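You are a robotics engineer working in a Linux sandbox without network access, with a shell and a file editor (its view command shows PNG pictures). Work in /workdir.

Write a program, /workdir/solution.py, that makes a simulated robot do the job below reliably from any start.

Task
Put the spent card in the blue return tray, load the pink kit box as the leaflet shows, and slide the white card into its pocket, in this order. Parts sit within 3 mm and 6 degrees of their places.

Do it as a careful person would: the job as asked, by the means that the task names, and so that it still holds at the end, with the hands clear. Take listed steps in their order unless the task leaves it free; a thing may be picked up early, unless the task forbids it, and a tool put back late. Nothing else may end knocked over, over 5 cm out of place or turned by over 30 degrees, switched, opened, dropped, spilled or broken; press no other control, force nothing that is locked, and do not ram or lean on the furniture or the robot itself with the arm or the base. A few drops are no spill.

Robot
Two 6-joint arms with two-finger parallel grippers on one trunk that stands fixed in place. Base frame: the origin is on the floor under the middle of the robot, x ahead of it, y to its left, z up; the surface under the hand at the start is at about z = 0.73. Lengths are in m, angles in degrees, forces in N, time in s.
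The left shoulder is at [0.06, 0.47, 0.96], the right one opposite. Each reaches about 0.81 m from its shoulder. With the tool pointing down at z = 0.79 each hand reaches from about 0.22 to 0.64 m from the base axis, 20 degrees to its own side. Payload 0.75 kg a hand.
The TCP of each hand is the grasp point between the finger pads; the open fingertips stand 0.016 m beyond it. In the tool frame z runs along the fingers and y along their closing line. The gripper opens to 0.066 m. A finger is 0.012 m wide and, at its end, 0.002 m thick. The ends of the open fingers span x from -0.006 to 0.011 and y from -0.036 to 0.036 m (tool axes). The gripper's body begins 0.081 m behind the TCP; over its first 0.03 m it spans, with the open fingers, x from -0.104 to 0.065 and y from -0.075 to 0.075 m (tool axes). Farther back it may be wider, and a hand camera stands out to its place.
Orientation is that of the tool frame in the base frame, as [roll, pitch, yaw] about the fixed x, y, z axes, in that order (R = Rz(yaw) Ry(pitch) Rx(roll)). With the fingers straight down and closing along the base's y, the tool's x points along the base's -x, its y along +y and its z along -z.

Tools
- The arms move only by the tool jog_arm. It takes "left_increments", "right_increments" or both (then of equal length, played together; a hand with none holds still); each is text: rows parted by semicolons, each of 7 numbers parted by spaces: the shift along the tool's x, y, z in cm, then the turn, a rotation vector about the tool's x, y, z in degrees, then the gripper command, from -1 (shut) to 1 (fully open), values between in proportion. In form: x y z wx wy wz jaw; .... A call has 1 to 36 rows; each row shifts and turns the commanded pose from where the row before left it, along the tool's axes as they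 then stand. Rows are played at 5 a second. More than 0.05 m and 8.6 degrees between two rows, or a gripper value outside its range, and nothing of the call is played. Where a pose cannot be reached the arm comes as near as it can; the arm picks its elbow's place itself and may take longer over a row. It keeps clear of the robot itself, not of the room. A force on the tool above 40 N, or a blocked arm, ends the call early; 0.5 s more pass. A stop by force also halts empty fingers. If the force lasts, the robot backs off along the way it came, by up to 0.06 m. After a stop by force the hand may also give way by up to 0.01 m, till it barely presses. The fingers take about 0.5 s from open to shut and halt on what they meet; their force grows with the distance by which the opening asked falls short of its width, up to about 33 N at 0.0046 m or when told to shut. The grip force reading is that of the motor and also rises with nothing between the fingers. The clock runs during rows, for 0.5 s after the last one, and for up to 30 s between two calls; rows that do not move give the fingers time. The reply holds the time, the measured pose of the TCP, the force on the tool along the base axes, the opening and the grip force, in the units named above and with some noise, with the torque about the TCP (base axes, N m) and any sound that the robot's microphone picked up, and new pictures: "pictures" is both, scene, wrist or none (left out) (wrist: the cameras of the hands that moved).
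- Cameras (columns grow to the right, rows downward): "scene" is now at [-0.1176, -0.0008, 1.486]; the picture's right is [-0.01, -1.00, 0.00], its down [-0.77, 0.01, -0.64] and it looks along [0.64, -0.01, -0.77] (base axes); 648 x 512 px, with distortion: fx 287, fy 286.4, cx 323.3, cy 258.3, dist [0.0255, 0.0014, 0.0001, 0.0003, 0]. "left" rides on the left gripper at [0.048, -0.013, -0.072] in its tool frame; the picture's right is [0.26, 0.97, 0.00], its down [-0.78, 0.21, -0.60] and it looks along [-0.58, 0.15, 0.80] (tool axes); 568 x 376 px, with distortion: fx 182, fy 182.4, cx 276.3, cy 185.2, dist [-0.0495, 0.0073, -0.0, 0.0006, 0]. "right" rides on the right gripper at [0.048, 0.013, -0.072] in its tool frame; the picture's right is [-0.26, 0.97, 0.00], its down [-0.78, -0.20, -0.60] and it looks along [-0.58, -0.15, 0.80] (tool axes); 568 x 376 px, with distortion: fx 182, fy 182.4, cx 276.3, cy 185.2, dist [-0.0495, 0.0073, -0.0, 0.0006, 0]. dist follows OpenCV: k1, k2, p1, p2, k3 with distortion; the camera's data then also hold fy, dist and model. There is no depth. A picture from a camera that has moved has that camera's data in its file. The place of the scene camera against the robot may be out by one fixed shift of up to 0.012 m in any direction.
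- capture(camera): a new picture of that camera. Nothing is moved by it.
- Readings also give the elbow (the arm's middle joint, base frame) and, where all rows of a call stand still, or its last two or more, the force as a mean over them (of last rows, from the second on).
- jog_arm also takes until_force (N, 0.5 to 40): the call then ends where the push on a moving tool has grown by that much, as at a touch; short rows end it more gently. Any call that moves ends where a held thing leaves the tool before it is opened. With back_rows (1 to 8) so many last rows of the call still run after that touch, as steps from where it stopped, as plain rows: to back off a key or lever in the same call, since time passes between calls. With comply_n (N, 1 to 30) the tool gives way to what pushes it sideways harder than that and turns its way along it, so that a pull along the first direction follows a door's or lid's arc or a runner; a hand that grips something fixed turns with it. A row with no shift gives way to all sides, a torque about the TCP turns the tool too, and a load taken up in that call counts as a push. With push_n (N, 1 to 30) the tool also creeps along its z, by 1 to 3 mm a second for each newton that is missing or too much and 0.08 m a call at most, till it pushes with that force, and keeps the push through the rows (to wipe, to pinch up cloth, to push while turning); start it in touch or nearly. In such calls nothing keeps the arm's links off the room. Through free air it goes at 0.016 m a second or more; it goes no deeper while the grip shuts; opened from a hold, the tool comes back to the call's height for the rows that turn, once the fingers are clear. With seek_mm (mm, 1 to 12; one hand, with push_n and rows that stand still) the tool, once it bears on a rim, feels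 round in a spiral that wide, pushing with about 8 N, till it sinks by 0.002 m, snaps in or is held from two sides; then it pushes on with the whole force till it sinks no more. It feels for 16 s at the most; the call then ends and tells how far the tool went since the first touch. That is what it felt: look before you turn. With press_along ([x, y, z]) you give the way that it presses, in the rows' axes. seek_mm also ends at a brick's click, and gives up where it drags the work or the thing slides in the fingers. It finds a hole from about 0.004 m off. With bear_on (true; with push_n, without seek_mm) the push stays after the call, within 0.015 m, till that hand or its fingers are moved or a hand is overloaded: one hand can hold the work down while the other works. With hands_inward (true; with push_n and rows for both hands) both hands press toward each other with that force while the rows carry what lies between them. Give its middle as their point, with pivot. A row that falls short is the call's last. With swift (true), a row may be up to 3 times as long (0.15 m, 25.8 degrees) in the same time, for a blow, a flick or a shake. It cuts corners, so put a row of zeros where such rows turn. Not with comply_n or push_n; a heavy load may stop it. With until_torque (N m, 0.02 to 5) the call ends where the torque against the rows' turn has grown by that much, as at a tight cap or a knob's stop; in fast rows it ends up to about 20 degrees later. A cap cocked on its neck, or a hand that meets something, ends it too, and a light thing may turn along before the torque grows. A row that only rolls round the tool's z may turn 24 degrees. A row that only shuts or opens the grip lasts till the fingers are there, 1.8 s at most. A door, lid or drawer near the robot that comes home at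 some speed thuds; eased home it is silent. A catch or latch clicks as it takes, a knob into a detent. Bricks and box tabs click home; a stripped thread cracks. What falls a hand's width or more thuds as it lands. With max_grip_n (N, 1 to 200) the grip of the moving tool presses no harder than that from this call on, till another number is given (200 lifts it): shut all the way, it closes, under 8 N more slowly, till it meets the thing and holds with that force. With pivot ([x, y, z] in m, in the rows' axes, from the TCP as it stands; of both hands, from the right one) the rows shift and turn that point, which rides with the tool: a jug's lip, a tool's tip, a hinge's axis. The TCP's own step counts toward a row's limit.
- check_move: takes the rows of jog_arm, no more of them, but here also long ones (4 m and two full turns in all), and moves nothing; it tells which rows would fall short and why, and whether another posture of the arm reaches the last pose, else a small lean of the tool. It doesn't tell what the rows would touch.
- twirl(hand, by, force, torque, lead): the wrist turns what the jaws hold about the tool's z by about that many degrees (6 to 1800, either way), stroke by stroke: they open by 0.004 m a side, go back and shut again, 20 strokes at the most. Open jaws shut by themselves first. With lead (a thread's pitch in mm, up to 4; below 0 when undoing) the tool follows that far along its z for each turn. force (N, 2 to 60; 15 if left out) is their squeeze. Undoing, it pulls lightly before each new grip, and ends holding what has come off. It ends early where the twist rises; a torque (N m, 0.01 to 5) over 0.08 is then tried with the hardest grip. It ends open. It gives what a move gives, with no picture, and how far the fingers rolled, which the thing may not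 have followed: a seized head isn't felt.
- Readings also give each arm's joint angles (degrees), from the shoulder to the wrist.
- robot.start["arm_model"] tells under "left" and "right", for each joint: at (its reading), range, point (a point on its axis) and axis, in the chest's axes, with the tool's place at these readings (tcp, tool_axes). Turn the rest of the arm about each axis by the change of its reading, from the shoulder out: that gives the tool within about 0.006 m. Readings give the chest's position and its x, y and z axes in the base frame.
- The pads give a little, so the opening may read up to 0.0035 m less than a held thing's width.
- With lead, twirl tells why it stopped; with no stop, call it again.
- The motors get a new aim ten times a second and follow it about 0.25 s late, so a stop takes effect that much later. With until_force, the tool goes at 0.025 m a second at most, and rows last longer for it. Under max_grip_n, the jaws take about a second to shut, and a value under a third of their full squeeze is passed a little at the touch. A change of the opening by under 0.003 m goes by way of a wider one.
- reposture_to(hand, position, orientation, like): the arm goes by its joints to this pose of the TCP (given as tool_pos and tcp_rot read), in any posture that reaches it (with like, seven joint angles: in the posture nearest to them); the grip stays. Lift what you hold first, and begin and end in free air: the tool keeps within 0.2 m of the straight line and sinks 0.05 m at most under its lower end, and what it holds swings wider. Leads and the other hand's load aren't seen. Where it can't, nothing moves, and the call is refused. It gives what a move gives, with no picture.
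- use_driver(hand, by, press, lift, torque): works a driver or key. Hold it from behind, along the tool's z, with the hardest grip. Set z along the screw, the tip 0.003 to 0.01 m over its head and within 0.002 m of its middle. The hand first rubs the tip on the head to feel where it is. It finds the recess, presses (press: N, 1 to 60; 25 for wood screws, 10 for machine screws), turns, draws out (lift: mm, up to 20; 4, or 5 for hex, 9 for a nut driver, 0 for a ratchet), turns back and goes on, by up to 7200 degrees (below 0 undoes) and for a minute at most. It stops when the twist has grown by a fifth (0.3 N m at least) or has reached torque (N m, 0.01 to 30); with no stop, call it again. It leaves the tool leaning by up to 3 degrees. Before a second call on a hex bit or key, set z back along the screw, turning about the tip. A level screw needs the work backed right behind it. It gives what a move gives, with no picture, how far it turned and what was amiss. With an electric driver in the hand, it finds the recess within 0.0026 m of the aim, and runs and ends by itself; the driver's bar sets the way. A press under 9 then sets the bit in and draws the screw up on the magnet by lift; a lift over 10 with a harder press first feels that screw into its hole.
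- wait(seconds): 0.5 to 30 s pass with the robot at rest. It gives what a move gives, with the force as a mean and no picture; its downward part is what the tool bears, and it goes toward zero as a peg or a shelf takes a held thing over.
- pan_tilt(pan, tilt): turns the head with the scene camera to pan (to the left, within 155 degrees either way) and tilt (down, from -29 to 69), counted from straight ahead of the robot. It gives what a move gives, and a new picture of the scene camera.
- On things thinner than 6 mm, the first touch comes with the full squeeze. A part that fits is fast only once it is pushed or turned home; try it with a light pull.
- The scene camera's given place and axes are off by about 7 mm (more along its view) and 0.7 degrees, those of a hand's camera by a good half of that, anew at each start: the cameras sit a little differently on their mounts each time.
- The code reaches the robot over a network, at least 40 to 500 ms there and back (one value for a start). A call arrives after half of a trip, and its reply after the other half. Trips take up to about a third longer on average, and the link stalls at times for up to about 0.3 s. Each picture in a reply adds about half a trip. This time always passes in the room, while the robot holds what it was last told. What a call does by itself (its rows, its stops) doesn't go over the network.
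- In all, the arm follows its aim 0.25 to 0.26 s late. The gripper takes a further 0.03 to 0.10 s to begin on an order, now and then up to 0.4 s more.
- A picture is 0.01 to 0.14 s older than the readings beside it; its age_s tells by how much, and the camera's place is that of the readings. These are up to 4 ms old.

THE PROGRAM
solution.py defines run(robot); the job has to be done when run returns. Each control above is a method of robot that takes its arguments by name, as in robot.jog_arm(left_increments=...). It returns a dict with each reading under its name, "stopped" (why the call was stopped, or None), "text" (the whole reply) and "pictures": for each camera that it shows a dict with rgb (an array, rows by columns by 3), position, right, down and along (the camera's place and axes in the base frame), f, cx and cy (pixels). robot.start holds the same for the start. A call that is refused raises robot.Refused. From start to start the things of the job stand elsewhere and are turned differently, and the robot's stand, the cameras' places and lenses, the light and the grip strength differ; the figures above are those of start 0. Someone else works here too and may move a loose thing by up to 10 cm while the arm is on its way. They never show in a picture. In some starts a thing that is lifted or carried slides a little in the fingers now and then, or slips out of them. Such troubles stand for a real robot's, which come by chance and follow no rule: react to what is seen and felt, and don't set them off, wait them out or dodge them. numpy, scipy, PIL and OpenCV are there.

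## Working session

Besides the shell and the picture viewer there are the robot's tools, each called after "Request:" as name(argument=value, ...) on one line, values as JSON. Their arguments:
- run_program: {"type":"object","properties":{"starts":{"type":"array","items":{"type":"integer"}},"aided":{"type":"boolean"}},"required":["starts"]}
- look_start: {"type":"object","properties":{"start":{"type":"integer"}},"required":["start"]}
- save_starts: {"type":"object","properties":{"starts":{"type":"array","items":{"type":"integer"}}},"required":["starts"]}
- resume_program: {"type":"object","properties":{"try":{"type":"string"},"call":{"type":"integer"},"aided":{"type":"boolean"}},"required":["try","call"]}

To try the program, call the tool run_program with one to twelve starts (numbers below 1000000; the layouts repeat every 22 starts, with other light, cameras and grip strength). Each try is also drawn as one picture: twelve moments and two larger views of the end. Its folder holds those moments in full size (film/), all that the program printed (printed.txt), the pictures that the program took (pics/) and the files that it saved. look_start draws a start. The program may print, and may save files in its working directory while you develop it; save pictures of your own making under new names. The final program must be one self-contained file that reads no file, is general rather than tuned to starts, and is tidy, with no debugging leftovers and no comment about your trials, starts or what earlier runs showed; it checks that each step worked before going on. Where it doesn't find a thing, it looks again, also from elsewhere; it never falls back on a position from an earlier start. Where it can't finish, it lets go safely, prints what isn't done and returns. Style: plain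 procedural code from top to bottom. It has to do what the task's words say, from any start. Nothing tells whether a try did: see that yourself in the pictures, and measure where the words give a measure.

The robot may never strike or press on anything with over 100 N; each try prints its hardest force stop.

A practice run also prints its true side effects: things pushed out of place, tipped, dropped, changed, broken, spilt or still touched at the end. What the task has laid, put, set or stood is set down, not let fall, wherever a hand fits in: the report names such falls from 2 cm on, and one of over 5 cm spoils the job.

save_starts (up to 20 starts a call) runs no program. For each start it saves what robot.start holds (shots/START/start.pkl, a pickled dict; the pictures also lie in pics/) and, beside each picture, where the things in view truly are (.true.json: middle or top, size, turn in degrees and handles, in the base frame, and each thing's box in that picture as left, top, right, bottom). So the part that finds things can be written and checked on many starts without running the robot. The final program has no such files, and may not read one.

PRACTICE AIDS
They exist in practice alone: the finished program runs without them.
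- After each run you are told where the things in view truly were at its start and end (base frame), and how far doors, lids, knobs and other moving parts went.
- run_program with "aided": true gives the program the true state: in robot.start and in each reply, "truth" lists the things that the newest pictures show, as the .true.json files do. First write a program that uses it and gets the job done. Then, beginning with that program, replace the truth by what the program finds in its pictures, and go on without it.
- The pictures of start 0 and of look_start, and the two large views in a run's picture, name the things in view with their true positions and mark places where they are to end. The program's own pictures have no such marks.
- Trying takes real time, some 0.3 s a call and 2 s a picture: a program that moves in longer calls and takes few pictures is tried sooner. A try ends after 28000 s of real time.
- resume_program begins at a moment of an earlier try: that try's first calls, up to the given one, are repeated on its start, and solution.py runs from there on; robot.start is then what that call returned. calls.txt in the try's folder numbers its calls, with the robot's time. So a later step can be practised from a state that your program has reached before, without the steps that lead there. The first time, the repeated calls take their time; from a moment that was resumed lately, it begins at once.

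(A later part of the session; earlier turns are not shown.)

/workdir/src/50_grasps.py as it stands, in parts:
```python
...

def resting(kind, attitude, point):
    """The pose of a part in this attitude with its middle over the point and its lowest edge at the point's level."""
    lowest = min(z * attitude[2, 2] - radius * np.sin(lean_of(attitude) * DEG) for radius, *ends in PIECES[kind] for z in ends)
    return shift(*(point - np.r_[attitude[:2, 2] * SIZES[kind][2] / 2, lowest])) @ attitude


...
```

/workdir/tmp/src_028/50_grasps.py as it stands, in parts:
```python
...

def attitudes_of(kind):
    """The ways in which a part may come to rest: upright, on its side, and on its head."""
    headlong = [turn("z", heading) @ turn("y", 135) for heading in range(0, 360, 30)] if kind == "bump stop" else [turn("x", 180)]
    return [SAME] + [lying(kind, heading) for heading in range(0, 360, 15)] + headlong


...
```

```bash
cd /workdir; cat src/60_steps.py
```

```text
# ---------------------------------------------------------------- taking and putting

NUDGES = [(0, 0), (0, 0), (0, 0.0013), (0, -0.0013), (0.0013, 0), (-0.0013, 0)]
CARD_LEAN, CARD_FOOT = 30, 0.038
OPEN_FOAM, OPEN_TABLE = np.array([-0.02, 0]), np.array([-0.12, -0.36])


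def feet_of(thing):
    """The points by which a thing's place is judged: the middle of a part's foot, the lower corners of a plate."""
    return np.zeros((1, 3)) if thing["kind"] in NESTS else np.array([[0.5, 0, 0], [-0.5, 0, 0]]) * size_of(thing)


def between_pads(thing):
    """Whether the fingers could hold the thing as it is thought to sit."""
    x, y, z = apply(inverse(thing["pose"]), PAD) - size_of(thing) * (0, 0, 0.5)
    beside = np.hypot(x, y) if thing["kind"] in NESTS else abs(x) - size_of(thing)[0] / 2
    return max(beside, abs(z) - size_of(thing)[2] / 2) < 0.01


def check_hold(hand, helpers=()):
    """Measure how the thing sits in the fingers. A hand's own camera sees a plate edge on, so the head's helps.

    A part that does not show clearly, but keeps the fingers apart, is taken to sit as before.
    """
    thing = arms[hand]["held"]
    cameras = [hand, *helpers] + ["scene"] * (thing["kind"] not in NESTS)
    views, before = [look(camera) for camera in cameras], thing["pose"]
    for guess, slide in ((before, 1), (before, 3), (thing["as_taken"], 2)):
        spread = spread_of((3.5 * slide, 0.7, 3.5 * slide), (1, 3 * slide, 1.5), inverse(guess) @ shift(*PAD))
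        thing["pose"] = guess
        if locate(thing, views, spread) and between_pads(thing):
            return views
    thing["pose"] = before
    #DBG dbg('  UNSEEN', thing["kind"])
    if thing["kind"] not in NESTS or arms[hand]["width"] < 0.003:
        raise Trouble(f"the {thing['kind']} does not show in the {hand} hand")
    return views


def open_and_withdraw(hand, grasp):
    grip(hand, grasp["opening"])
    glide(hand, within_reach(hand, drawn_back(tool_of(hand), grasp["back"])))


def close_in(thing, grasp, tool):
    """Bring the open fingers round a thing, aiming anew after each look. Gives False if it is far from where it was."""
    hand, planned, views = grasp["hand"], pose_of(thing), []
    grip(hand, grasp["opening"], rest=0)
    travel(hand, drawn_back(tool, grasp["back"]))
    for back, mm in [(grasp["back"] - 0.012, 6), (0, 2)] + [(0, 2)] * (thing["at"] == "hand"):
        if thing["at"] == "hand":
            check_hold(thing["hand"], [hand])
        else:
            views.append(look(hand))
            if not locate_at_rest(thing, views, mm):
                lose(thing)
                raise Trouble(f"the {thing['kind']} is not where it was")
        moved = untwist(inverse(planned) @ pose_of(thing))
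        if back and (np.linalg.norm(moved[:3]) > 0.012 or np.linalg.norm(moved[3:]) > 7 * DEG):
            return False
        goal = drawn_back(pose_of(thing) @ inverse(planned) @ tool, back)
        glide(hand, goal)
    if settle(hand, goal, PAD[None], 0.0015) > 0.006:
        open_and_withdraw(hand, grasp)
        raise Trouble(f"the {hand} hand does not get round the {thing['kind']}")
    return True


def take(thing, grasp, tool):
    """Grip a thing where it rests, or out of the other hand."""
    hand, giver = grasp["hand"], thing["hand"] if thing["at"] == "hand" else None
    if not giver:
        go_home(OTHER[hand])
    if not close_in(thing, grasp, tool):
        return
    grip(hand, 0)
    least = -1 if "card" in thing["kind"] else max(grasp["width"] - 0.0045, 0.4 * grasp["width"])
    gripped = least < arms[hand]["width"] < grasp["width"] + (0.008 if thing["kind"] == "stopper" else 0.003)
    if gripped and giver:
        check_hold(giver, [hand])
        x, _, z = apply(inverse(pose_of(thing)) @ tool_of(hand), PAD) - size_of(thing) * (0, 0, 0.5)
        gripped = (np.abs([x, z]) < size_of(thing)[[0, 2]] / 2 - 0.003).all()
    if not gripped:
        open_and_withdraw(hand, grasp)
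        raise Trouble(f"the {hand} hand missed the {thing['kind']}")
    held, given = inverse(tool_of(hand)) @ pose_of(thing), dict(thing)
    pinched = apply(max(SPINS[::SYMMETRY[thing["kind"]]] @ inverse(grasp["pose"]), key=lambda way: np.trace(held @ way)), PAD)
    if thing["kind"] not in NESTS:
        held = held @ turn("x", np.arctan(held[1, 2] / held[1, 1]) / DEG)
    held = shift(0, -apply(held, pinched)[1], 0) @ held
    thing.update(grasp, at="hand", pose=held, as_taken=held)
    arms[hand]["held"] = thing
    if giver:
        arms[giver]["held"] = None
        open_and_withdraw(giver, given)
        go_home(giver)
    else:
        thing["origin"] = place_of(given)
        rise(hand, thing["origin"]["lift"])
    views = check_hold(hand)
    askew = thing["kind"] in NESTS and np.linalg.norm((apply(inverse(thing["pose"]), PAD) - pinched)[:2]) > 0.0065
    if askew or (in_stand(given) and not locate_stand(views[:1], 4)):
        put(hand, thing["origin"], thing["origin"]["pose"] @ inverse(thing["pose"]))
        raise Trouble(f"the {thing['kind']} slid to the edge of the fingers" if askew else "the stand came along")


def way_in(kind, place):
    """The stages of the last stretch.

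    Each is a shift from where the thing is let go, how closely that is to be held and, where the thing may catch on
    the way, how far above the mark it then stays at least.
    """
    if place["at"] == "rest":
        return [((0, 0, 0.01 if kind in NESTS else 0.03), 0.002, None), ((0, 0, -0.002), None, None)]
    if kind in NESTS:
        stages, last = [(0, FOAM - NEST_FLOOR[kind] + 0.007, 0.0012, None)], ((0, 0, -0.001), None, 0.004)
    elif kind == "divider":
        stages = [(0, 0.122, 0.002, None), (0, 0.11, 0.001, None), (0, 0.085, None, 0.004), (0, 0.04, 0.0012, None),
                  (0, 0.018, None, 0.004)]
        last = (0, 0, 0.001), None, 0.004
    else:
        stages = [(-0.006, 0.058, 0.002, None), (-0.006, 0.05, 0.001, None), (0.0015, 0.042, 0.0012, 0.005),
                  (0.002, 0.028, None, 0.009), (0.002, 0.018, None, 0.009)]
        last = (0.001, 0, 0), None, 0.009
    return [((x, 0, z - place["short"]), *rest) for x, z, *rest in stages if z > place["short"] + 0.004] + [last]


def aim(thing, pose):
    """The tool's pose that has the held thing in this pose, and the points to steer by."""
    return pose @ inverse(thing["pose"]), apply(thing["pose"], feet_of(thing))


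def eased(thing, pose, tool):
    """The pose, leaning a little as the part has come to lean in the fingers, so that the tool can stay as planned."""
    swing = np.cross(pose[:3, 2], (tool @ thing["pose"])[:3, 2]) * (thing["kind"] in NESTS)
    return pose @ twist(np.r_[0, 0, 0, unit(swing) @ pose[:3, :3] * min(np.linalg.norm(swing), 2.5 * DEG)])


def call_helper(hand, kind, point):
    """Have the other hand's camera watch a point. Gives the cameras that now help."""
    reach, lean = (0.17, 15) if kind in NESTS else (0.26, 45)
    return [OTHER[hand]] * len(look_at(OTHER[hand], point, reach, 0, lean))


def lower(hand, tool, end, stages, helpers):
    """Bring the held thing down stage by stage, measuring at each. Where it catches, go back up and aim anew, with help.

    A plate that catches with one corner is next tried a little toward the other.
    """
    thing, k, snags, along = arms[hand]["held"], 0, 0, 0

    def target(offset):
        return aim(thing, shift(*offset) @ eased(thing, end, tool) @ shift(along, 0, 0) @ shift(*NUDGES[snags], 0))

    def back_out():
        rise(hand, end[2, 3] + stages[0][0][2] + 0.014 - apply(pose_of(thing), feet_of(thing))[:, 2].min())

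    check_hold(hand, helpers)
    while k < len(stages):
        offset, tolerance, caught = stages[k]
        goal, feet = target(offset)
        if angle_between(goal, tool) > (16 if caught else 10) or np.linalg.norm(to_wrist(hand, goal)) > REACH + 0.012:
            back_out()
            raise Trouble(f"the {thing['kind']} has turned in the fingers")
        descend(hand, goal, feet)
        #DBG dbg('  stage', k, miss_of(hand, goal, feet).ravel() * 1e3, _LOG[-1].get(hand + '_contact_force'), 'el %.0f' % (arms[hand]['q'][2] / DEG), 'lag', arms[hand]['lag'][:, 1:3].T.ravel() / DEG)
        check_hold(hand, helpers)
        goal, feet = target(offset)
        above = miss_of(hand, goal, feet)[:, 2]
        skew = (above[-1] - above[0]) * (np.ptp(above) > 0.006)
        if caught and (skew or above.max() > caught):
            #DBG dbg('  SNAG', miss_of(hand, goal, feet).ravel() * 1e3)
            snags, k = snags + 1, max(j for j in range(k) if not stages[j][2])
            along = np.clip(along + 0.0012 * np.sign(skew), -0.0024, 0.0024)
            if snags == len(NUDGES):
                back_out()
                raise Trouble(f"the {thing['kind']} does not go in")
            if not helpers:
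                back_out()
                helpers += call_helper(hand, thing["kind"], apply(end, (0, 0, 0.025)))
                check_hold(hand, helpers)
                k = 0
            continue
        if tolerance and angle_between(goal, tool) < 10:
            settle(hand, goal, feet, tolerance)
        k += 1


def measure_seat(thing, seat, views):
    """Measure a thing that has been let go at its seat. Gives how far it is off, as a share of what is allowed."""
    fits = [(match_any_spin(views, thing["kind"], seat, spread_of(mm, degrees), screens(thing)), doubt) for mm, degrees, doubt in (
        ((1, 1, 3), (1.5, 1.5, 0.5), 0), ((1.5, 1.5, 3), (7, 7, 2), 0.02), ((6, 6, 8), (9, 9, 3), 0.1))]
    found = max(fits, key=lambda f: f[0]["clear"] - f[1])[0]
    #DBG dbg('  seat', thing["kind"], len(views), [(fmt(inverse(seat) @ f["pose"]), '%.2f' % f["clear"]) for f, _ in fits])
    if found["clear"] < CLEAR:
        return np.inf
    thing["pose"], miss = found["pose"], inverse(seat) @ found["pose"]
    feet = apply(miss, feet_of(thing)) - feet_of(thing)
    return max(feet[:, 2].max() / (0.003 if thing["kind"] in NESTS else 0.004), np.abs(feet[:, :2]).max() / 0.006,
               lean_of(miss) / 6, abs(yaw_of(miss)) / 4.5 * (thing["kind"] == "stopper"))


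def check_seat(hand, thing, goal, helpers):
    """See that a thing sits in its place; in doubt, look from both sides."""
    kind = thing["kind"]
    seat = goal["pose"] @ turn("z", round(yaw_of(inverse(goal["pose"]) @ thing["pose"]) / SYMMETRY[kind]) * SYMMETRY[kind])
    views = [look(camera) for camera in [hand, *helpers]]
    off = measure_seat(thing, seat, views)
    if off > 0.7:
        for each, lean in ((hand, 30), (OTHER[hand], 15)):
            views += look_at(each, apply(seat, size_of(thing) * (0, 0, 0.5)), 0.15 if kind in NESTS else 0.24, 0, lean)
        off = measure_seat(thing, seat, views)
    if off == np.inf:
        lose(thing)
    if off > 1:
        raise Trouble(f"the {kind} is not seated")
    thing["at"], goal["thing"] = "goal", thing


def hover(hand, place, tool):
    """Carry the held thing over the place, with some room for it to slide in the fingers if the arm reaches that high.

    For a part, the arm is not stretched more than it has to be at the place itself.
    """
    reach = REACH - 0.001
    if arms[hand]["held"]["kind"] in NESTS:
        reach = np.clip(np.linalg.norm(to_wrist(hand, tool)), 0.585, reach)
    poses = [within_reach(hand, shift(0, 0, place["lift"] + room) @ tool, reach) for room in (0.014, 0.007, 0)]
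    travel(hand, next((pose for pose in poses if joints_for(hand, pose) is not None), poses[-1]))


def put(hand, place, tool, goal=None):
    """Set the held thing down at a place on its way to the goal, let go, and see how it sits."""
    thing, helpers = arms[hand]["held"], []
    kind, end = thing["kind"], tool @ thing["pose"]
    hover(hand, place, tool)
    if kind not in NESTS and place["at"] == "goal":
        helpers = call_helper(hand, kind, (*end[:2, 3], 0.19))
    lower(hand, tool, end, way_in(kind, place), helpers)
    arms[hand]["held"] = None
    thing.update(at="rest", pose=end)
    open_and_withdraw(hand, thing)
    if place["at"] == "goal":
        check_seat(hand, thing, goal, helpers)


def set_aside(hand):
    """Put down what a hand still holds: where it came from, on a free spot, or else gently on what is below it."""
    thing = arms[hand]["held"]
    for place in [thing["origin"]] + spots_for(thing["kind"], False):
        tool = best_tool(thing, place, obstacles(None, [thing]), True)[1]
        if place["at"] == "rest" and tool is not None and thing["kind"] != "spent card" and attempt(put, hand, place, tool):
            return
    if arms[hand]["held"] is thing:
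        blocks, drop = obstacles(hand), 0
        while clearance(hand, joints_for(hand, shift(0, 0, -drop) @ tool_of(hand)), OPEN / 2, blocks, load_of(hand)) > 0.004:
            drop += 0.004
        attempt(glide, hand, shift(0, 0, -drop) @ tool_of(hand), 0.004)
        thing.update(pose=pose_of(thing), at="rest")
        arms[hand]["held"] = None
        open_and_withdraw(hand, thing)


def best_shove(thing):
    """How shut fingertips best get behind a part and draw it toward the open: the hand and three tool poses, or None."""
    middle, blocks, best = middle_of(thing), obstacles(None, [thing]), (NO_GOOD / 2, None)
    top = max(apply(thing["pose"], (0, 0, z))[2] + radius * np.sin(lean_of(thing["pose"]) * DEG) for radius, _, z in PIECES[thing["kind"]])
    x, y = (OPEN_FOAM if at_box(thing) else OPEN_TABLE) - middle[:2]
    for hand, aside, tilt, roll in itertools.product(HANDS, range(-75, 76, 25), range(-30, 61, 15), (-90, -45, 0, 45, 90)):
        tips = pointing(heading_to(hand, middle) + aside, tilt) @ turn("z", roll) @ shift(-PAD[0], 0, -FINGER[0, 2])
        for swerve, depth, behind in itertools.product((0, -40, 40, -75, 75), (0.012, 0.007, 0.004, 0.002), (0.002, 0.006, 0.011, 0.017, 0.024, 0.033)):
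            way = turn("z", np.arctan2(y, x) / DEG + swerve)[:3, 0]
            start = shift(*(middle - behind * way)[:2], top - depth) @ tips
            merit = 1000 * depth - (swerve / 25) ** 2 - 30 * behind
            if merit < best[0] or within_part(thing["kind"], apply(inverse(thing["pose"]) @ start, FINGER)).any():
                continue
            poses = np.array([drawn_back(start, 0.045), start, shift(*(behind + 0.025) * way) @ start])
            q, reached = postures(hand, poses)
            merit += comfort(q).min()
            if reached.all() and merit > best[0] and all(clearance(hand, posture, 0, blocks, None, 2, 0.005) > 0.004 for posture in q):
                best = merit, (hand, *poses)
    return best[1]


def shove(thing, hand, above, start, end):
    """Draw a part out of a corner where no hand gets round it. It is then looked for anew."""
    go_home(OTHER[hand])
    grip(hand, 0, rest=0)
    travel(hand, above)
    look(hand)
    glide(hand, blend(above, start, 0.7))
    descend(hand, shift(0, 0, -0.002) @ start, FINGER[1:2])
    lose(thing)
    glide(hand, shift(0, 0, -0.002) @ end, 0.004)
    glide(hand, drawn_back(end, 0.045))
    grip(hand, OPEN)


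def tray_place():
    """Where the spent card is set on its edge: along the tray's far side, leaning toward the robot."""
    tray = the("tray")["pose"]
    outward = turn("z", heading_to("right", tray[:3, 3]))[:3, 0]
    tray = tray @ turn("z", 0 if tray[:3, 1] @ outward > 0 else 180)
    return dict(pose=tray @ shift(0, CARD_FOOT, 0.003) @ turn("x", CARD_LEAN), lift=0.07, tray=tray)


def lay_card(hand, place, tool, goal):
    """Set the card's lower edge on the tray's floor and let the card sink down on one finger."""
    card, tray = arms[hand]["held"], the("tray")
    hover(hand, place, tool)
    if not locate(tray, [look(hand)], resting_spread(tray, 6)):
        lose(tray)
        raise Trouble("the tray is not where it was")
    place.update(tray_place())
    ends = [place["pose"] @ turn("x", place["lean"]) @ turn("z", spin) for spin in (0, 180)]
    end = max(ends, key=lambda pose: pose[:3, 0] @ pose_of(card)[:3, 0])
    for height in (0.05, 0.008):
        check_hold(hand)
        tool, feet = aim(card, end)
        glide(hand, shift(0, 0, height) @ tool, 0.005)
        settle(hand, shift(0, 0, height) @ tool, feet, 0.0015 + height / 20)
    descend(hand, tool, feet)
    card.update(pose=place["tray"] @ shift(0, CARD_FOOT, 0.004) @ turn("x", 90), at="goal")
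    arms[hand]["held"] = None
    grip(hand, 0.03)
    tool = inverse(place["tray"]) @ tool
    tips = apply(tool, [(PAD[0], y, 0.015) for y in (0.015, -0.015)])
    about_tip = turn("x", -place["lean"]) @ shift(*tips[tips[:, 2].argmin()] * (0, -1, -1)) @ tool
    for y, z in ((-0.021, 0.029), (-0.034, 0.039)):
        glide(hand, place["tray"] @ shift(0, y, z) @ about_tip, 0.003)
        #DBG look(hand)
    rise(hand, 0.06)
    views = look_at(hand, place["tray"][:3, 3], 0.2)
    inside = apply(place["tray"], skin((-0.095, -0.025, 0.005), (0.095, 0.025, 0.005)))
    #DBG dbg('  yellow', share_of(views, "yellow", inside))
    if share_of(views, "yellow", inside) < 0.35:
        lose(card)
        raise Trouble("the spent card does not lie in the tray")
    goal["thing"] = card
```

```bash
cd /workdir; python3 - <<'E'
import re
p='src/50_grasps.py'; s=open(p).read()
a=s.find('def attitudes_of(kind):')
if a>=0:
    b=s.index('def resting(')
    s=s[:a]+s[b:]
open(p,'w').write(s)
E
./build.sh; python3 dev/lint.py; grep -n "dbg\|_LOG\|tell(" solution.py | head; grep -n -B1 -A3 '^$' solution.py | awk 'BEGIN{n=0} /^[0-9]+:$/{n++; if(n>2) print "blank run at", $0; next} {n=0}'
```

```text
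2249 solution.py
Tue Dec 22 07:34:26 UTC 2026
unused ['run']
```

```bash
cd /workdir; cat src/55_survey.py
```

```text
# ---------------------------------------------------------------- surveying

CLEAR, FAINT = 0.4, 0.32
IN_SLOT = spread_of((2, 0.7, 0.7), (2, 0.1, 0.2))
IN_POCKET = shift(*POCKET) @ turn("z", 90)
PARTS_SIDE = (-0.32, -0.62), (0.2, 0.22)
LEVELS = [(0.002, (-0.27, -0.572), (0.19, 0.32)), (FOAM, (-0.13, -0.17), (0.131, 0.171))]
STEADY = {"pin": (0, 97, 180), "stopper": (0, 94, 180), "bump stop": (0, 90, 135)}
LOOKOUTS = [(-0.22, -0.42, 0.02), (-0.07, -0.42, 0.02), (0.08, -0.38, 0.02), (-0.1, -0.3, 0.02), (-0.23, -0.25, 0.02),
            (-0.24, -0.05, 0.02)]
MORE_LOOKOUTS = [(-0.07, -0.09, FOAM), (0.05, -0.08, FOAM), (-0.07, 0.09, FOAM), (0.05, 0.08, FOAM), (-0.24, 0.1, 0.02),
                 (-0.22, 0.3, 0.02), (0.05, 0.27, 0.02)]


def viewpoint(hand, target, reach, swing=0, lean=0):
    """A tool pose from which the hand's camera has the point in clear view, beside the fingers."""
    blocks, screen, best = obstacles(hand), stacked(box_walls()), (NO_GOOD, None)
    for far, aside, tilt in itertools.product((0, 0.04, 0.08, 0.13), range(-75, 76, 25), range(-30, 61, 15)):
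        ray = apply(mount_of(hand), (reach + far) * unit(np.array([0, -0.42, 1])))
        pose = shift(*target) @ pointing(heading_to(hand, target) + aside, tilt) @ shift(*-ray)
        q = joints_for(hand, pose)
        if q is None:
            continue
        merit = comfort(q) - 25 * far - ((aside - swing) / 35) ** 2 - ((tilt - lean) / 25) ** 2
        if merit > best[0] and clearance(hand, q, OPEN, blocks, load_of(hand)) > 0.025:
            merit -= 10 * hidden(np.array([target]) + [0, 0, 0.01], (pose @ mount_of(hand))[:3, 3], screen)[0]
            best = max(best, (merit, pose), key=lambda b: b[0])
    return best[1]


def look_at(hand, target, reach=0.24, swing=0, lean=0):
    """A list with a view of the point, or an empty one if the hand finds no place to look from."""
    pose = viewpoint(hand, target, reach, swing, lean)
    if pose is None:
        return []
    travel(hand, pose)
    return [look(hand)]


def look_round(points, reach, swing):
    """The head's view with the arms out of the way, and views of these points by the hand on their side."""
    for hand in HANDS:
        go_home(hand)
    views = [head_view()]
    for point in points:
        go_home(OTHER[hand_for(point)])
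        views += look_at(hand_for(point), point, reach, swing)
    return views


def hand_for(point):
    return "left" if point[1] > 0 else "right"


def colour_mask(view, colour):
    red, green, blue = view["image"].transpose(2, 0, 1)
    if colour == "black":
        return (view["image"].max(2) < 0.6 * np.median(view["image"][view["free"] > 0])) & (view["free"] > 0)
    if colour == "blue":
        return (blue - red > 0.55 * (view["image"].mean(2) + 12)) & (blue > green) & (view["free"] > 0)
    return (np.minimum(red, green) - blue > 0.2 * (red + 15)) & (red > 0.95 * green) & (view["free"] > 0)


def share_of(views, colour, points):
    """How many of the points that show in the views have that colour, as a share."""
    hits = seen = 0
    for view in views:
        uv = pixels(view, points[~hidden(points, view["pose"][:3, 3], stacked(box_walls()))])[None]
        if uv.size:
            hits += look_up(colour_mask(view, colour).astype(np.float32), uv).sum()
            seen += look_up(view["free"], uv).sum()
    return hits / max(seen, 1)


def blue_patch(view, side):
    """The middle of what the head sees of blue on that side of the box."""
    rows, columns = np.nonzero(colour_mask(view, "blue"))
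    points = on_level(view, np.column_stack([columns, rows]), 0.04) if len(rows) else np.zeros((0, 3))
    points = points[(np.abs(points[:, 0]) < 0.35) & (np.abs(points[:, 1] * side - 0.47) < 0.47 - OUTER[1])]
    return np.median(points, 0) if len(points) > 20 else None


def fit_blue(views, points, near):
    """Shift and turn the points over the table till they lie on blue in all the views."""
    tries = np.array([[near[0], near[1], 0]])
    for metres, angle, blur in ((0.045, 2, 6), (0.015, 0.15, 3), (0.005, 0.05, 1.5), (0.002, 0.02, 1)):
        tries = np.vstack([tries, tries[DICE.integers(len(tries), size=4000)] + DICE.normal(size=(4000, 3)) * (metres, metres, angle)])
        flat = (points[:, 0] + 1j * points[:, 1]) * np.exp(1j * tries[:, 2:]) + tries[:, :1] + 1j * tries[:, 1:2]
        placed, merit = np.dstack([flat.real, flat.imag, np.broadcast_to(points[:, 2], flat.shape)]), 0
        for view in views:
            image = cv2.GaussianBlur((colour_mask(view, "blue") - 0.4 * view["free"]).astype(np.float32), (0, 0), blur)
            merit = merit + look_up(image, pixels(view, placed)).mean(1)
        tries = tries[np.argsort(-merit)[:25]]
    return shift(*tries[0, :2], 0) @ turn("z", tries[0, 2] / DEG)


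def scan(views, kind, low, high, lie=shift(0, 0, 0.002), least=0.3):
    """The likeliest places of a thing in this region, each with how well its edges show there."""
    step, side = 0.0025, 16
    counts = np.ceil((np.array(high) - low) / (step * side)).astype(int)
    cells = (np.array(list(itertools.product(range(side), repeat=2))) - (side - 1) / 2) * step
    moves = np.hstack([cells @ lie[:2, :3], np.zeros((len(cells), 3))])
    total, weight, screen = np.zeros(counts * side), np.full(counts * side, 0.25), screens()
    for view in views:
        score, trust = np.zeros((2, *total.shape), np.float32)
        for i, j in np.ndindex(*counts):
            pose = shift(*(low + (np.array([i, j]) + 0.5) * step * side), 0) @ lie
            ahead = apply(inverse(view["pose"]), pose[:3, 3])
            sharp = min(view["f"] / np.linalg.norm(ahead) / 700, 1)
            if ahead[2] > 0.45 * np.linalg.norm(ahead) and sharp > 0.3:
                sums, count = agreement(view, pose, model_of(kind, pose, screen), moves, 0.7 * (sharp > 0.5))
                tile = np.s_[i * side:(i + 1) * side, j * side:(j + 1) * side]
                score[tile], trust[tile] = sums.reshape(side, side) / max(count, 1), sharp * min(count / 80, 1) ** 2
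        total += (0.9 * cv2.dilate(score, np.ones((3, 3))) + 0.1 * score) * trust
        weight += trust
    merit = total / weight
    peaks = np.argwhere((merit == cv2.dilate(merit, np.ones((11, 11)))) & (merit > least))
    return [(merit[i, j], shift(*(low + (np.array([i, j]) + 0.5) * step), 0) @ lie) for i, j in peaks]


def resting_spread(thing, mm):
    """How far a thing at rest may be from where it is thought to be."""
    if thing["kind"] in ("tray", "stand"):
        return spread_of((mm, mm, 1.5), (0.2, 0.2, mm / 3))
    if thing["kind"] not in NESTS:
        return spread_of((mm, mm, 1.5), (1.5, 0.3, 0.5 + mm / 4))
    if lean_of(thing["pose"]) < 3:
        return spread_of((mm, mm, 2), 0.1)
    return spread_of(0.7 * mm, (1 + mm, 1 + mm, 0.1), shift(0, 0, size_of(thing)[2] / 2))


def locate(thing, views, spread):
    """Measure where a thing is. Tells whether it was there; a lying pin's shiny sides show but faintly."""
    found = match_any_spin(views, thing["kind"], pose_of(thing), spread, screens(thing))
    #DBG dbg('  locate', thing["kind"], fmt(found["pose"]), 'moved', untwist(inverse(pose_of(thing)) @ found["pose"]) * [1e3, 1e3, 1e3, 57, 57, 57], found["seen"], '%.2f %.2f' % (found["share"], found["clear"]), world['res'][:2], 'w %.1f' % (arms[thing['hand']]['width'] * 1e3) if thing['at'] == 'hand' else '')
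    there = found["clear"] > (FAINT if thing["kind"] == "pin" and lean_of(pose_of(thing)) > 45 else CLEAR)
    if there:
        thing["pose"] = inverse(tool_of(thing["hand"])) @ found["pose"] if thing["at"] == "hand" else found["pose"]
    return there


def in_stand(thing):
    return (thing["kind"] in ("divider", "white card") and thing["at"] == "rest" and count_of("stand") and lean_of(thing["pose"]) < 12
            and np.abs(apply(inverse(the("stand")["pose"]), thing["pose"][:3, 3])).max() < 0.06)


def locate_stand(views, mm):
    """Measure where the stand is, and with it the plates in it."""
    stand, plates = the("stand"), [thing for thing in things if in_stand(thing)]
    before = stand["pose"]
    found = locate(stand, views, resting_spread(stand, mm))
    for plate in plates:
        plate["pose"] = stand["pose"] @ inverse(before) @ plate["pose"]
    return found


def locate_at_rest(thing, views, mm):
    """A hand sees the plate that it reaches for edge on, so the stand or the box tells better where that is."""
    if in_stand(thing):
        return locate_stand(views, mm)
    return thing["pose"] is IN_POCKET or locate(thing, views, resting_spread(thing, mm))


def may_be_there(views, kind, pose):
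    """Whether a part in this pose would be clear of all that is known, and has the right colour. A bump stop's foot is black."""
    core = apply(pose, np.vstack([ring(0.007, z, ANY, 8)[:, :3] for z in (0.008, 0.017, 0.026)]))
    taken = any(np.linalg.norm(middle_of(t) - core.mean(0)) < 0.024 for t in things if t["kind"] in NESTS)
    below = [view for view in views if kind == "bump stop" and unit(apply(inverse(pose), view["pose"][:3, 3]))[2] < -0.4]
    return (not taken and distance(core.mean(0)[None], obstacles(None)) > -0.002
            and (share_of(views, "yellow", core) > 0.45) == (kind == "stopper")
            and (not below or share_of(below, "black", apply(pose, ring(0.012, 0, ANY, 12)[:, :3])) > 0.4))


def find_parts(views):
    """Add the standing parts that the views show and that are not yet known."""
    sightings = [(merit, kind, pose) for kind in NESTS if count_of(kind) < len(NESTS[kind])
                 for merit, pose in scan(views, kind, *PARTS_SIDE)]
    for merit, kind, pose in sorted(sightings, key=lambda s: -s[0]):
        if count_of(kind) == len(NESTS[kind]) or not may_be_there(views, kind, pose):
            continue
        core, spread = apply(pose, ring(0.007, 0.017, ANY, 8)[:, :3]), resting_spread(dict(kind=kind, pose=pose), 5)
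        fits = [match_any_spin([view], kind, pose, spread, screens(), 400)
                for view in views if "hand" in view and look_up(view["free"], pixels(view, core)[None]).mean() > 0.7]
        best = max(fits, key=lambda f: f["clear"] * min(f["seen"], 90), default=dict(clear=0))
        #DBG dbg('  part?', kind, '%.2f' % merit, fmt(pose), '%.2f' % best["clear"], fmt(best.get("pose", pose)))
        if best["clear"] > 0.45:
            add(kind, best["pose"])


def ground(points):
    """The height of the table, the insert or a nest's floor under these points."""
    heights = np.where((np.abs(points[..., :2]) < OUTER).all(-1), FOAM, 0.002)
    for kind, places in NESTS.items():
        for place in places:
            heights[np.linalg.norm(points[..., :2] - place, axis=-1) < NEST_RADIUS[kind] + 0.001] = NEST_FLOOR[kind]
    return heights


def strangeness(view, grid, plain):
    """How a surface looks in a view: layers for its colour and its edges being out of the ordinary, and their weight.

    Where the surface is not plain, being dark is nothing odd.
    """
    eye, ahead = view["pose"][:3, 3], apply(inverse(view["pose"]), grid)
    uv, far = project(view, ahead), np.linalg.norm(ahead, axis=2)
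    sharp = np.minimum(view["f"] / far / 700, 1) * unit(eye - grid)[..., 2]
    seen = (ahead[..., 2] > 0.45 * far) & (sharp > 0.15) & (look_up(cv2.erode(view["free"], np.ones((5, 5))), uv) > 0.99)
    known = [block(*(size_of(t) * [[-0.5, -0.5, 0], [0.5, 0.5, 1]] + [[-0.004], [0.004]]), pose_of(t)) for t in things]
    seen[seen] = ~hidden(grid[seen], eye, stacked(known + list(zip(*screens())) + [block((-0.2, -0.235, 0), (0.2, 0.235, 0.042))]))
    shade, odd = np.dstack([np.log(look_up(view["image"], uv) + 12), np.ones(seen.shape)]), 0
    for _ in range(3):
        around = cv2.GaussianBlur(shade * (seen * plain * (1 - odd) ** 2)[..., None], (0, 0), 8)
        off = shade[..., :3] - around[..., :3] / (around[..., 3:] + 1e-6)
        odd = 1 - 1 / (1 + (off.mean(2) / 0.25) ** 2 + (np.ptp(off, axis=2) / 0.125) ** 2)
    seen &= plain | (off.mean(2) > 0.2) | (np.ptp(off, axis=2) > 0.25)
    strength = np.linalg.norm(edge_field(view, 0), axis=2, keepdims=True)
    edges = look_up(cv2.GaussianBlur(np.dstack([edge_field(view, 0), strength]) * strength ** 3, (0, 0), 0.7), uv)
    return (np.dstack([odd, edges, np.ones(seen.shape)]) * (seen * sharp)[..., None]).astype(np.float32)


def odd_spots(views, near, radius):
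    """Where something unknown seems to be, the likeliest first: it differs from its surroundings and has edges all round."""
    spots, step, height = [], 0.003, 0.014
    for level, low, high in LEVELS:
        x, y = np.meshgrid(*[np.arange(a, b, step) for a, b in zip(low, high)])
        grid, sums = np.dstack([x, y, np.full(x.shape, level)]), 0
        plain = cv2.erode(((ground(grid) == level) & (np.abs(np.abs(y) - SLOTS[0]) > 0.002)).astype(np.uint8), np.ones((3, 3))) > 0
        for view in views:
            eye, layers = view["pose"][:3, 3], strangeness(view, grid, plain)
            behind = ((grid + (grid - eye) * height / (eye[2] - level - height))[..., :2] - low) / step
            close, wide = (look_up(cv2.GaussianBlur(layers, (0, 0), blur), behind) for blur in (1.7, 3))
            sums = sums + np.dstack([close[..., 0], close[..., 4], wide[..., 3] - np.hypot(wide[..., 1], wide[..., 2]), wide[..., 4]])
        merit = cv2.GaussianBlur(np.sqrt(np.abs(sums[..., ::2] / (sums[..., 1::2] + 0.3)).prod(2)), (0, 0), 1)
        peaks = (merit == cv2.dilate(merit, np.ones((17, 17)))) & (merit > 0.12) & (np.hypot(x - near[0], y - near[1]) < radius)
        spots += zip(merit[peaks], grid[peaks] + (0, 0, height))
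    #DBG dbg('  odd', [('%.2f' % m, (p * 1e3).round().tolist()) for m, p in sorted(spots, key=lambda s: -s[0])[:4]])
    return [point for _, point in sorted(spots, key=lambda s: -s[0])]


def fit_fallen(views, kind, near):
    """The best fit of a part that stands, lies or leans anyhow near a point."""
    rims = np.vstack([ring(radius, z, ANY, 12)[:, :3] for radius, *ends in PIECES[kind] for z in np.linspace(*ends, 4)])
    centred, screen, sightings = shift(0, 0, -SIZES[kind][2] / 2), screens(), []
    moves = np.array(list(itertools.product(np.arange(-9, 10) * 0.003, np.arange(-9, 10) * 0.003, [0])))
    for lean in sorted({*range(0, 181, 15), *STEADY[kind]}):
        for heading in np.linspace(0, 360, int(26 * np.sin(lean * DEG)) + 1, endpoint=False):
            pose = shift(*near) @ turn("z", heading) @ turn("y", lean) @ turn("z", 30) @ centred
            points = apply(pose, rims) + moves[:, None]
            dropped = moves + np.outer((ground(points) - points[..., 2]).max(1), (0, 0, 1))
            sums = [agreement(view, pose, model_of(kind, pose, screen), np.pad(dropped @ pose[:3, :3], ((0, 0), (0, 3))), 1.0)
                    for view in views]
            merit = sum(s for s, _ in sums) / max(sum(n for _, n in sums), 25) ** 0.7
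            sightings.append((merit.max(), shift(*dropped[merit.argmax()]) @ pose))
    fits = [dict(clear=0, merit=0)]
    for _, pose in sorted(sightings, key=lambda s: -s[0]):
        if len(fits) <= 8 and may_be_there(views, kind, pose):
            found = match_any_spin(views, kind, pose, spread_of(2, (5, 5, 0.1), inverse(centred)), screen, 500)
            unsteady = min(abs(lean_of(found["pose"]) - lean) for lean in STEADY[kind])
            fits.append(dict(found, merit=found["clear"] * found["seen"] ** 0.3 * (1 - 0.01 * min(unsteady, 10))))
    return max(fits, key=lambda f: f["merit"])


def search_part(kind):
    """Look for a part that was moved or has fallen: first near where it was lost, then everywhere."""
    near = world.get("lost at", np.zeros(3))
    for radius, swing in ((0.16, 0), (0.8, 30), (0.8, -30)):
        points = sorted(LOOKOUTS + MORE_LOOKOUTS, key=lambda p: np.linalg.norm(p[:2] - near[:2]))
        points = [p for k, p in enumerate(points) if k < 3 or np.linalg.norm(p[:2] - near[:2]) < radius]
        world["unseen"] = 0.06
        for spot in odd_spots(look_round(sorted(points, key=hand_for), 0.24, swing), near, radius)[:3]:
            go_home(OTHER[hand_for(spot)])
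            world["unseen"] = 0.06
            close = [view for aside in (-35, 35) for view in look_at(hand_for(spot), spot, 0.17, aside)]
            world["unseen"] = 0
            fits = {each: fit_fallen(close, each, spot) for each in NESTS if close and odd_spots(close, spot, 0.03)}
            #DBG dbg('  fallen?', [(k, '%.2f %.2f' % (f["clear"], f["merit"]), fmt(f.get("pose", SAME))) for k, f in fits.items()])
            if fits and max(fits, key=lambda each: fits[each]["merit"]) == kind and fits[kind]["clear"] > FAINT:
                pose = fits[kind]["pose"]
                return add(kind, pose if lean_of(pose) > 8 else shift(*pose[:3, 3]) @ turn("z", yaw_of(pose)))
    raise DeadEnd(f"a {kind} is nowhere to be seen")


def find_tray(views, near):
    x, y, z = np.array(SIZES["tray"]) * (0.5, 0.5, 1) - 0.003
    pose = fit_blue(views, skin((-x, -y, 0.004), (x, y, z), 0.04), near)
    found = match([v for v in views if "hand" in v], "tray", pose, resting_spread(dict(kind="tray"), 6), screens())
    #DBG dbg('  tray', fmt(pose), fmt(found["pose"]), '%.2f' % found["clear"])
    if found["clear"] > 0.4:
        add("tray", found["pose"])


def find_stand(views, near):
    """Find the stand by its edges, with the blue dividers blanked, and then the plates in its slots."""
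    close = [view for view in views if "hand" in view]
    bare = [dict(view, free=view["free"] * (1 - cv2.dilate(colour_mask(view, "blue").astype(np.float32), np.ones((5, 5)))))
            for view in close]
    sightings = [s for yaw in range(-90, 90, 4) for s in scan(bare, "stand", near[:2] - 0.1, near[:2] + 0.1, turn("z", yaw), 0.15)]
    fits = [match(bare, "stand", pose, resting_spread(dict(kind="stand"), 4), screens())
            for _, pose in sorted(sightings, key=lambda s: -s[0])[:16]]
    #DBG dbg('  stand', [(fmt(f["pose"]), '%.2f' % f["clear"]) for f in sorted(fits, key=lambda f: -f["clear"])[:8:3]])
    for found in sorted(fits, key=lambda f: -f["clear"]):
        if found["clear"] > 0.5 and not count_of("stand"):
            add("stand", found["pose"])
            if not find_plates(close):
                things.pop()


def find_plates(views):
    """Add the plates that the stand holds, and tell whether there are any.

    A plate that is drawn out leaning away from the stand's middle jams, so each is taken as leaning a little toward it.
    """
    slots = [the("stand")["pose"] @ shift(0, y, 0.008) @ turn("x", 30 * y) for y in (0.05, 0, -0.05)]
    for kind in ("divider", "divider", "white card"):
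        if count_of(kind) < COUNTS[kind]:
            clear = [match(views, kind, slot, IN_SLOT, screens())["clear"] for slot in slots]
            #DBG dbg('  plate', kind, '()', np.array(clear))
            if max(clear) > 0.5:
                add(kind, slots.pop(int(np.argmax(clear))))
    return len(slots) < 3


def survey_parts():
    """Look over the table for the parts, a second time from other places if need be."""
    for swing, reach in ((0, 0.24), (40, 0.2)):
        if any(count_of(kind) < len(NESTS[kind]) for kind in NESTS):
            world["unseen"] = 0.06
            views = look_round(LOOKOUTS, reach, swing)
            world["unseen"] = 0
            find_parts(views)


def survey_blue(kind, hand, finder):
    """Find the tray or the stand: roughly by its blue from the head, then closely from the hand on its side."""
    for turned in (0, 25, -25):
        if count_of(kind):
            return
        views = look_round([], 0, 0)
        near = blue_patch(views[0], SIDE[hand])
        if near is None:
            near = np.array([0, 0.4 * SIDE[hand], 0.04])
        world["unseen"] = 0.105
        for swing in (-30, 30):
            views += look_at(hand, near, 0.28, swing + turned)
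        world["unseen"] = 0
        finder(views, near)
    if not count_of(kind):
        raise Trouble(f"the {kind} is nowhere to be seen")


def search_plate(kind):
    """Look for a plate that is not where it was thought to be."""
    if kind == "spent card":
        views = [view for swing in (-30, 30) for view in look_at("right", POCKET, 0.24, swing, 30)]
        if views and match(views, kind, IN_POCKET, IN_SLOT, screens())["clear"] > CLEAR:
            add(kind, IN_POCKET)
    else:
        things[:] = [t for t in things if t["kind"] != "stand" and not in_stand(t)]
        attempt(survey_blue, "stand", "left", find_stand)
    if count_of(kind) < COUNTS[kind]:
        raise DeadEnd(f"the {kind} is not where a hand can take it")
```

```bash
cd /workdir; cp solution.py tmp/final_029.py; rm -rf tmp/src_029; cp -r src tmp/src_029; md5sum solution.py
```

```text
a055ebf7d75dbcd6b8641912c5ae9024  solution.py
```

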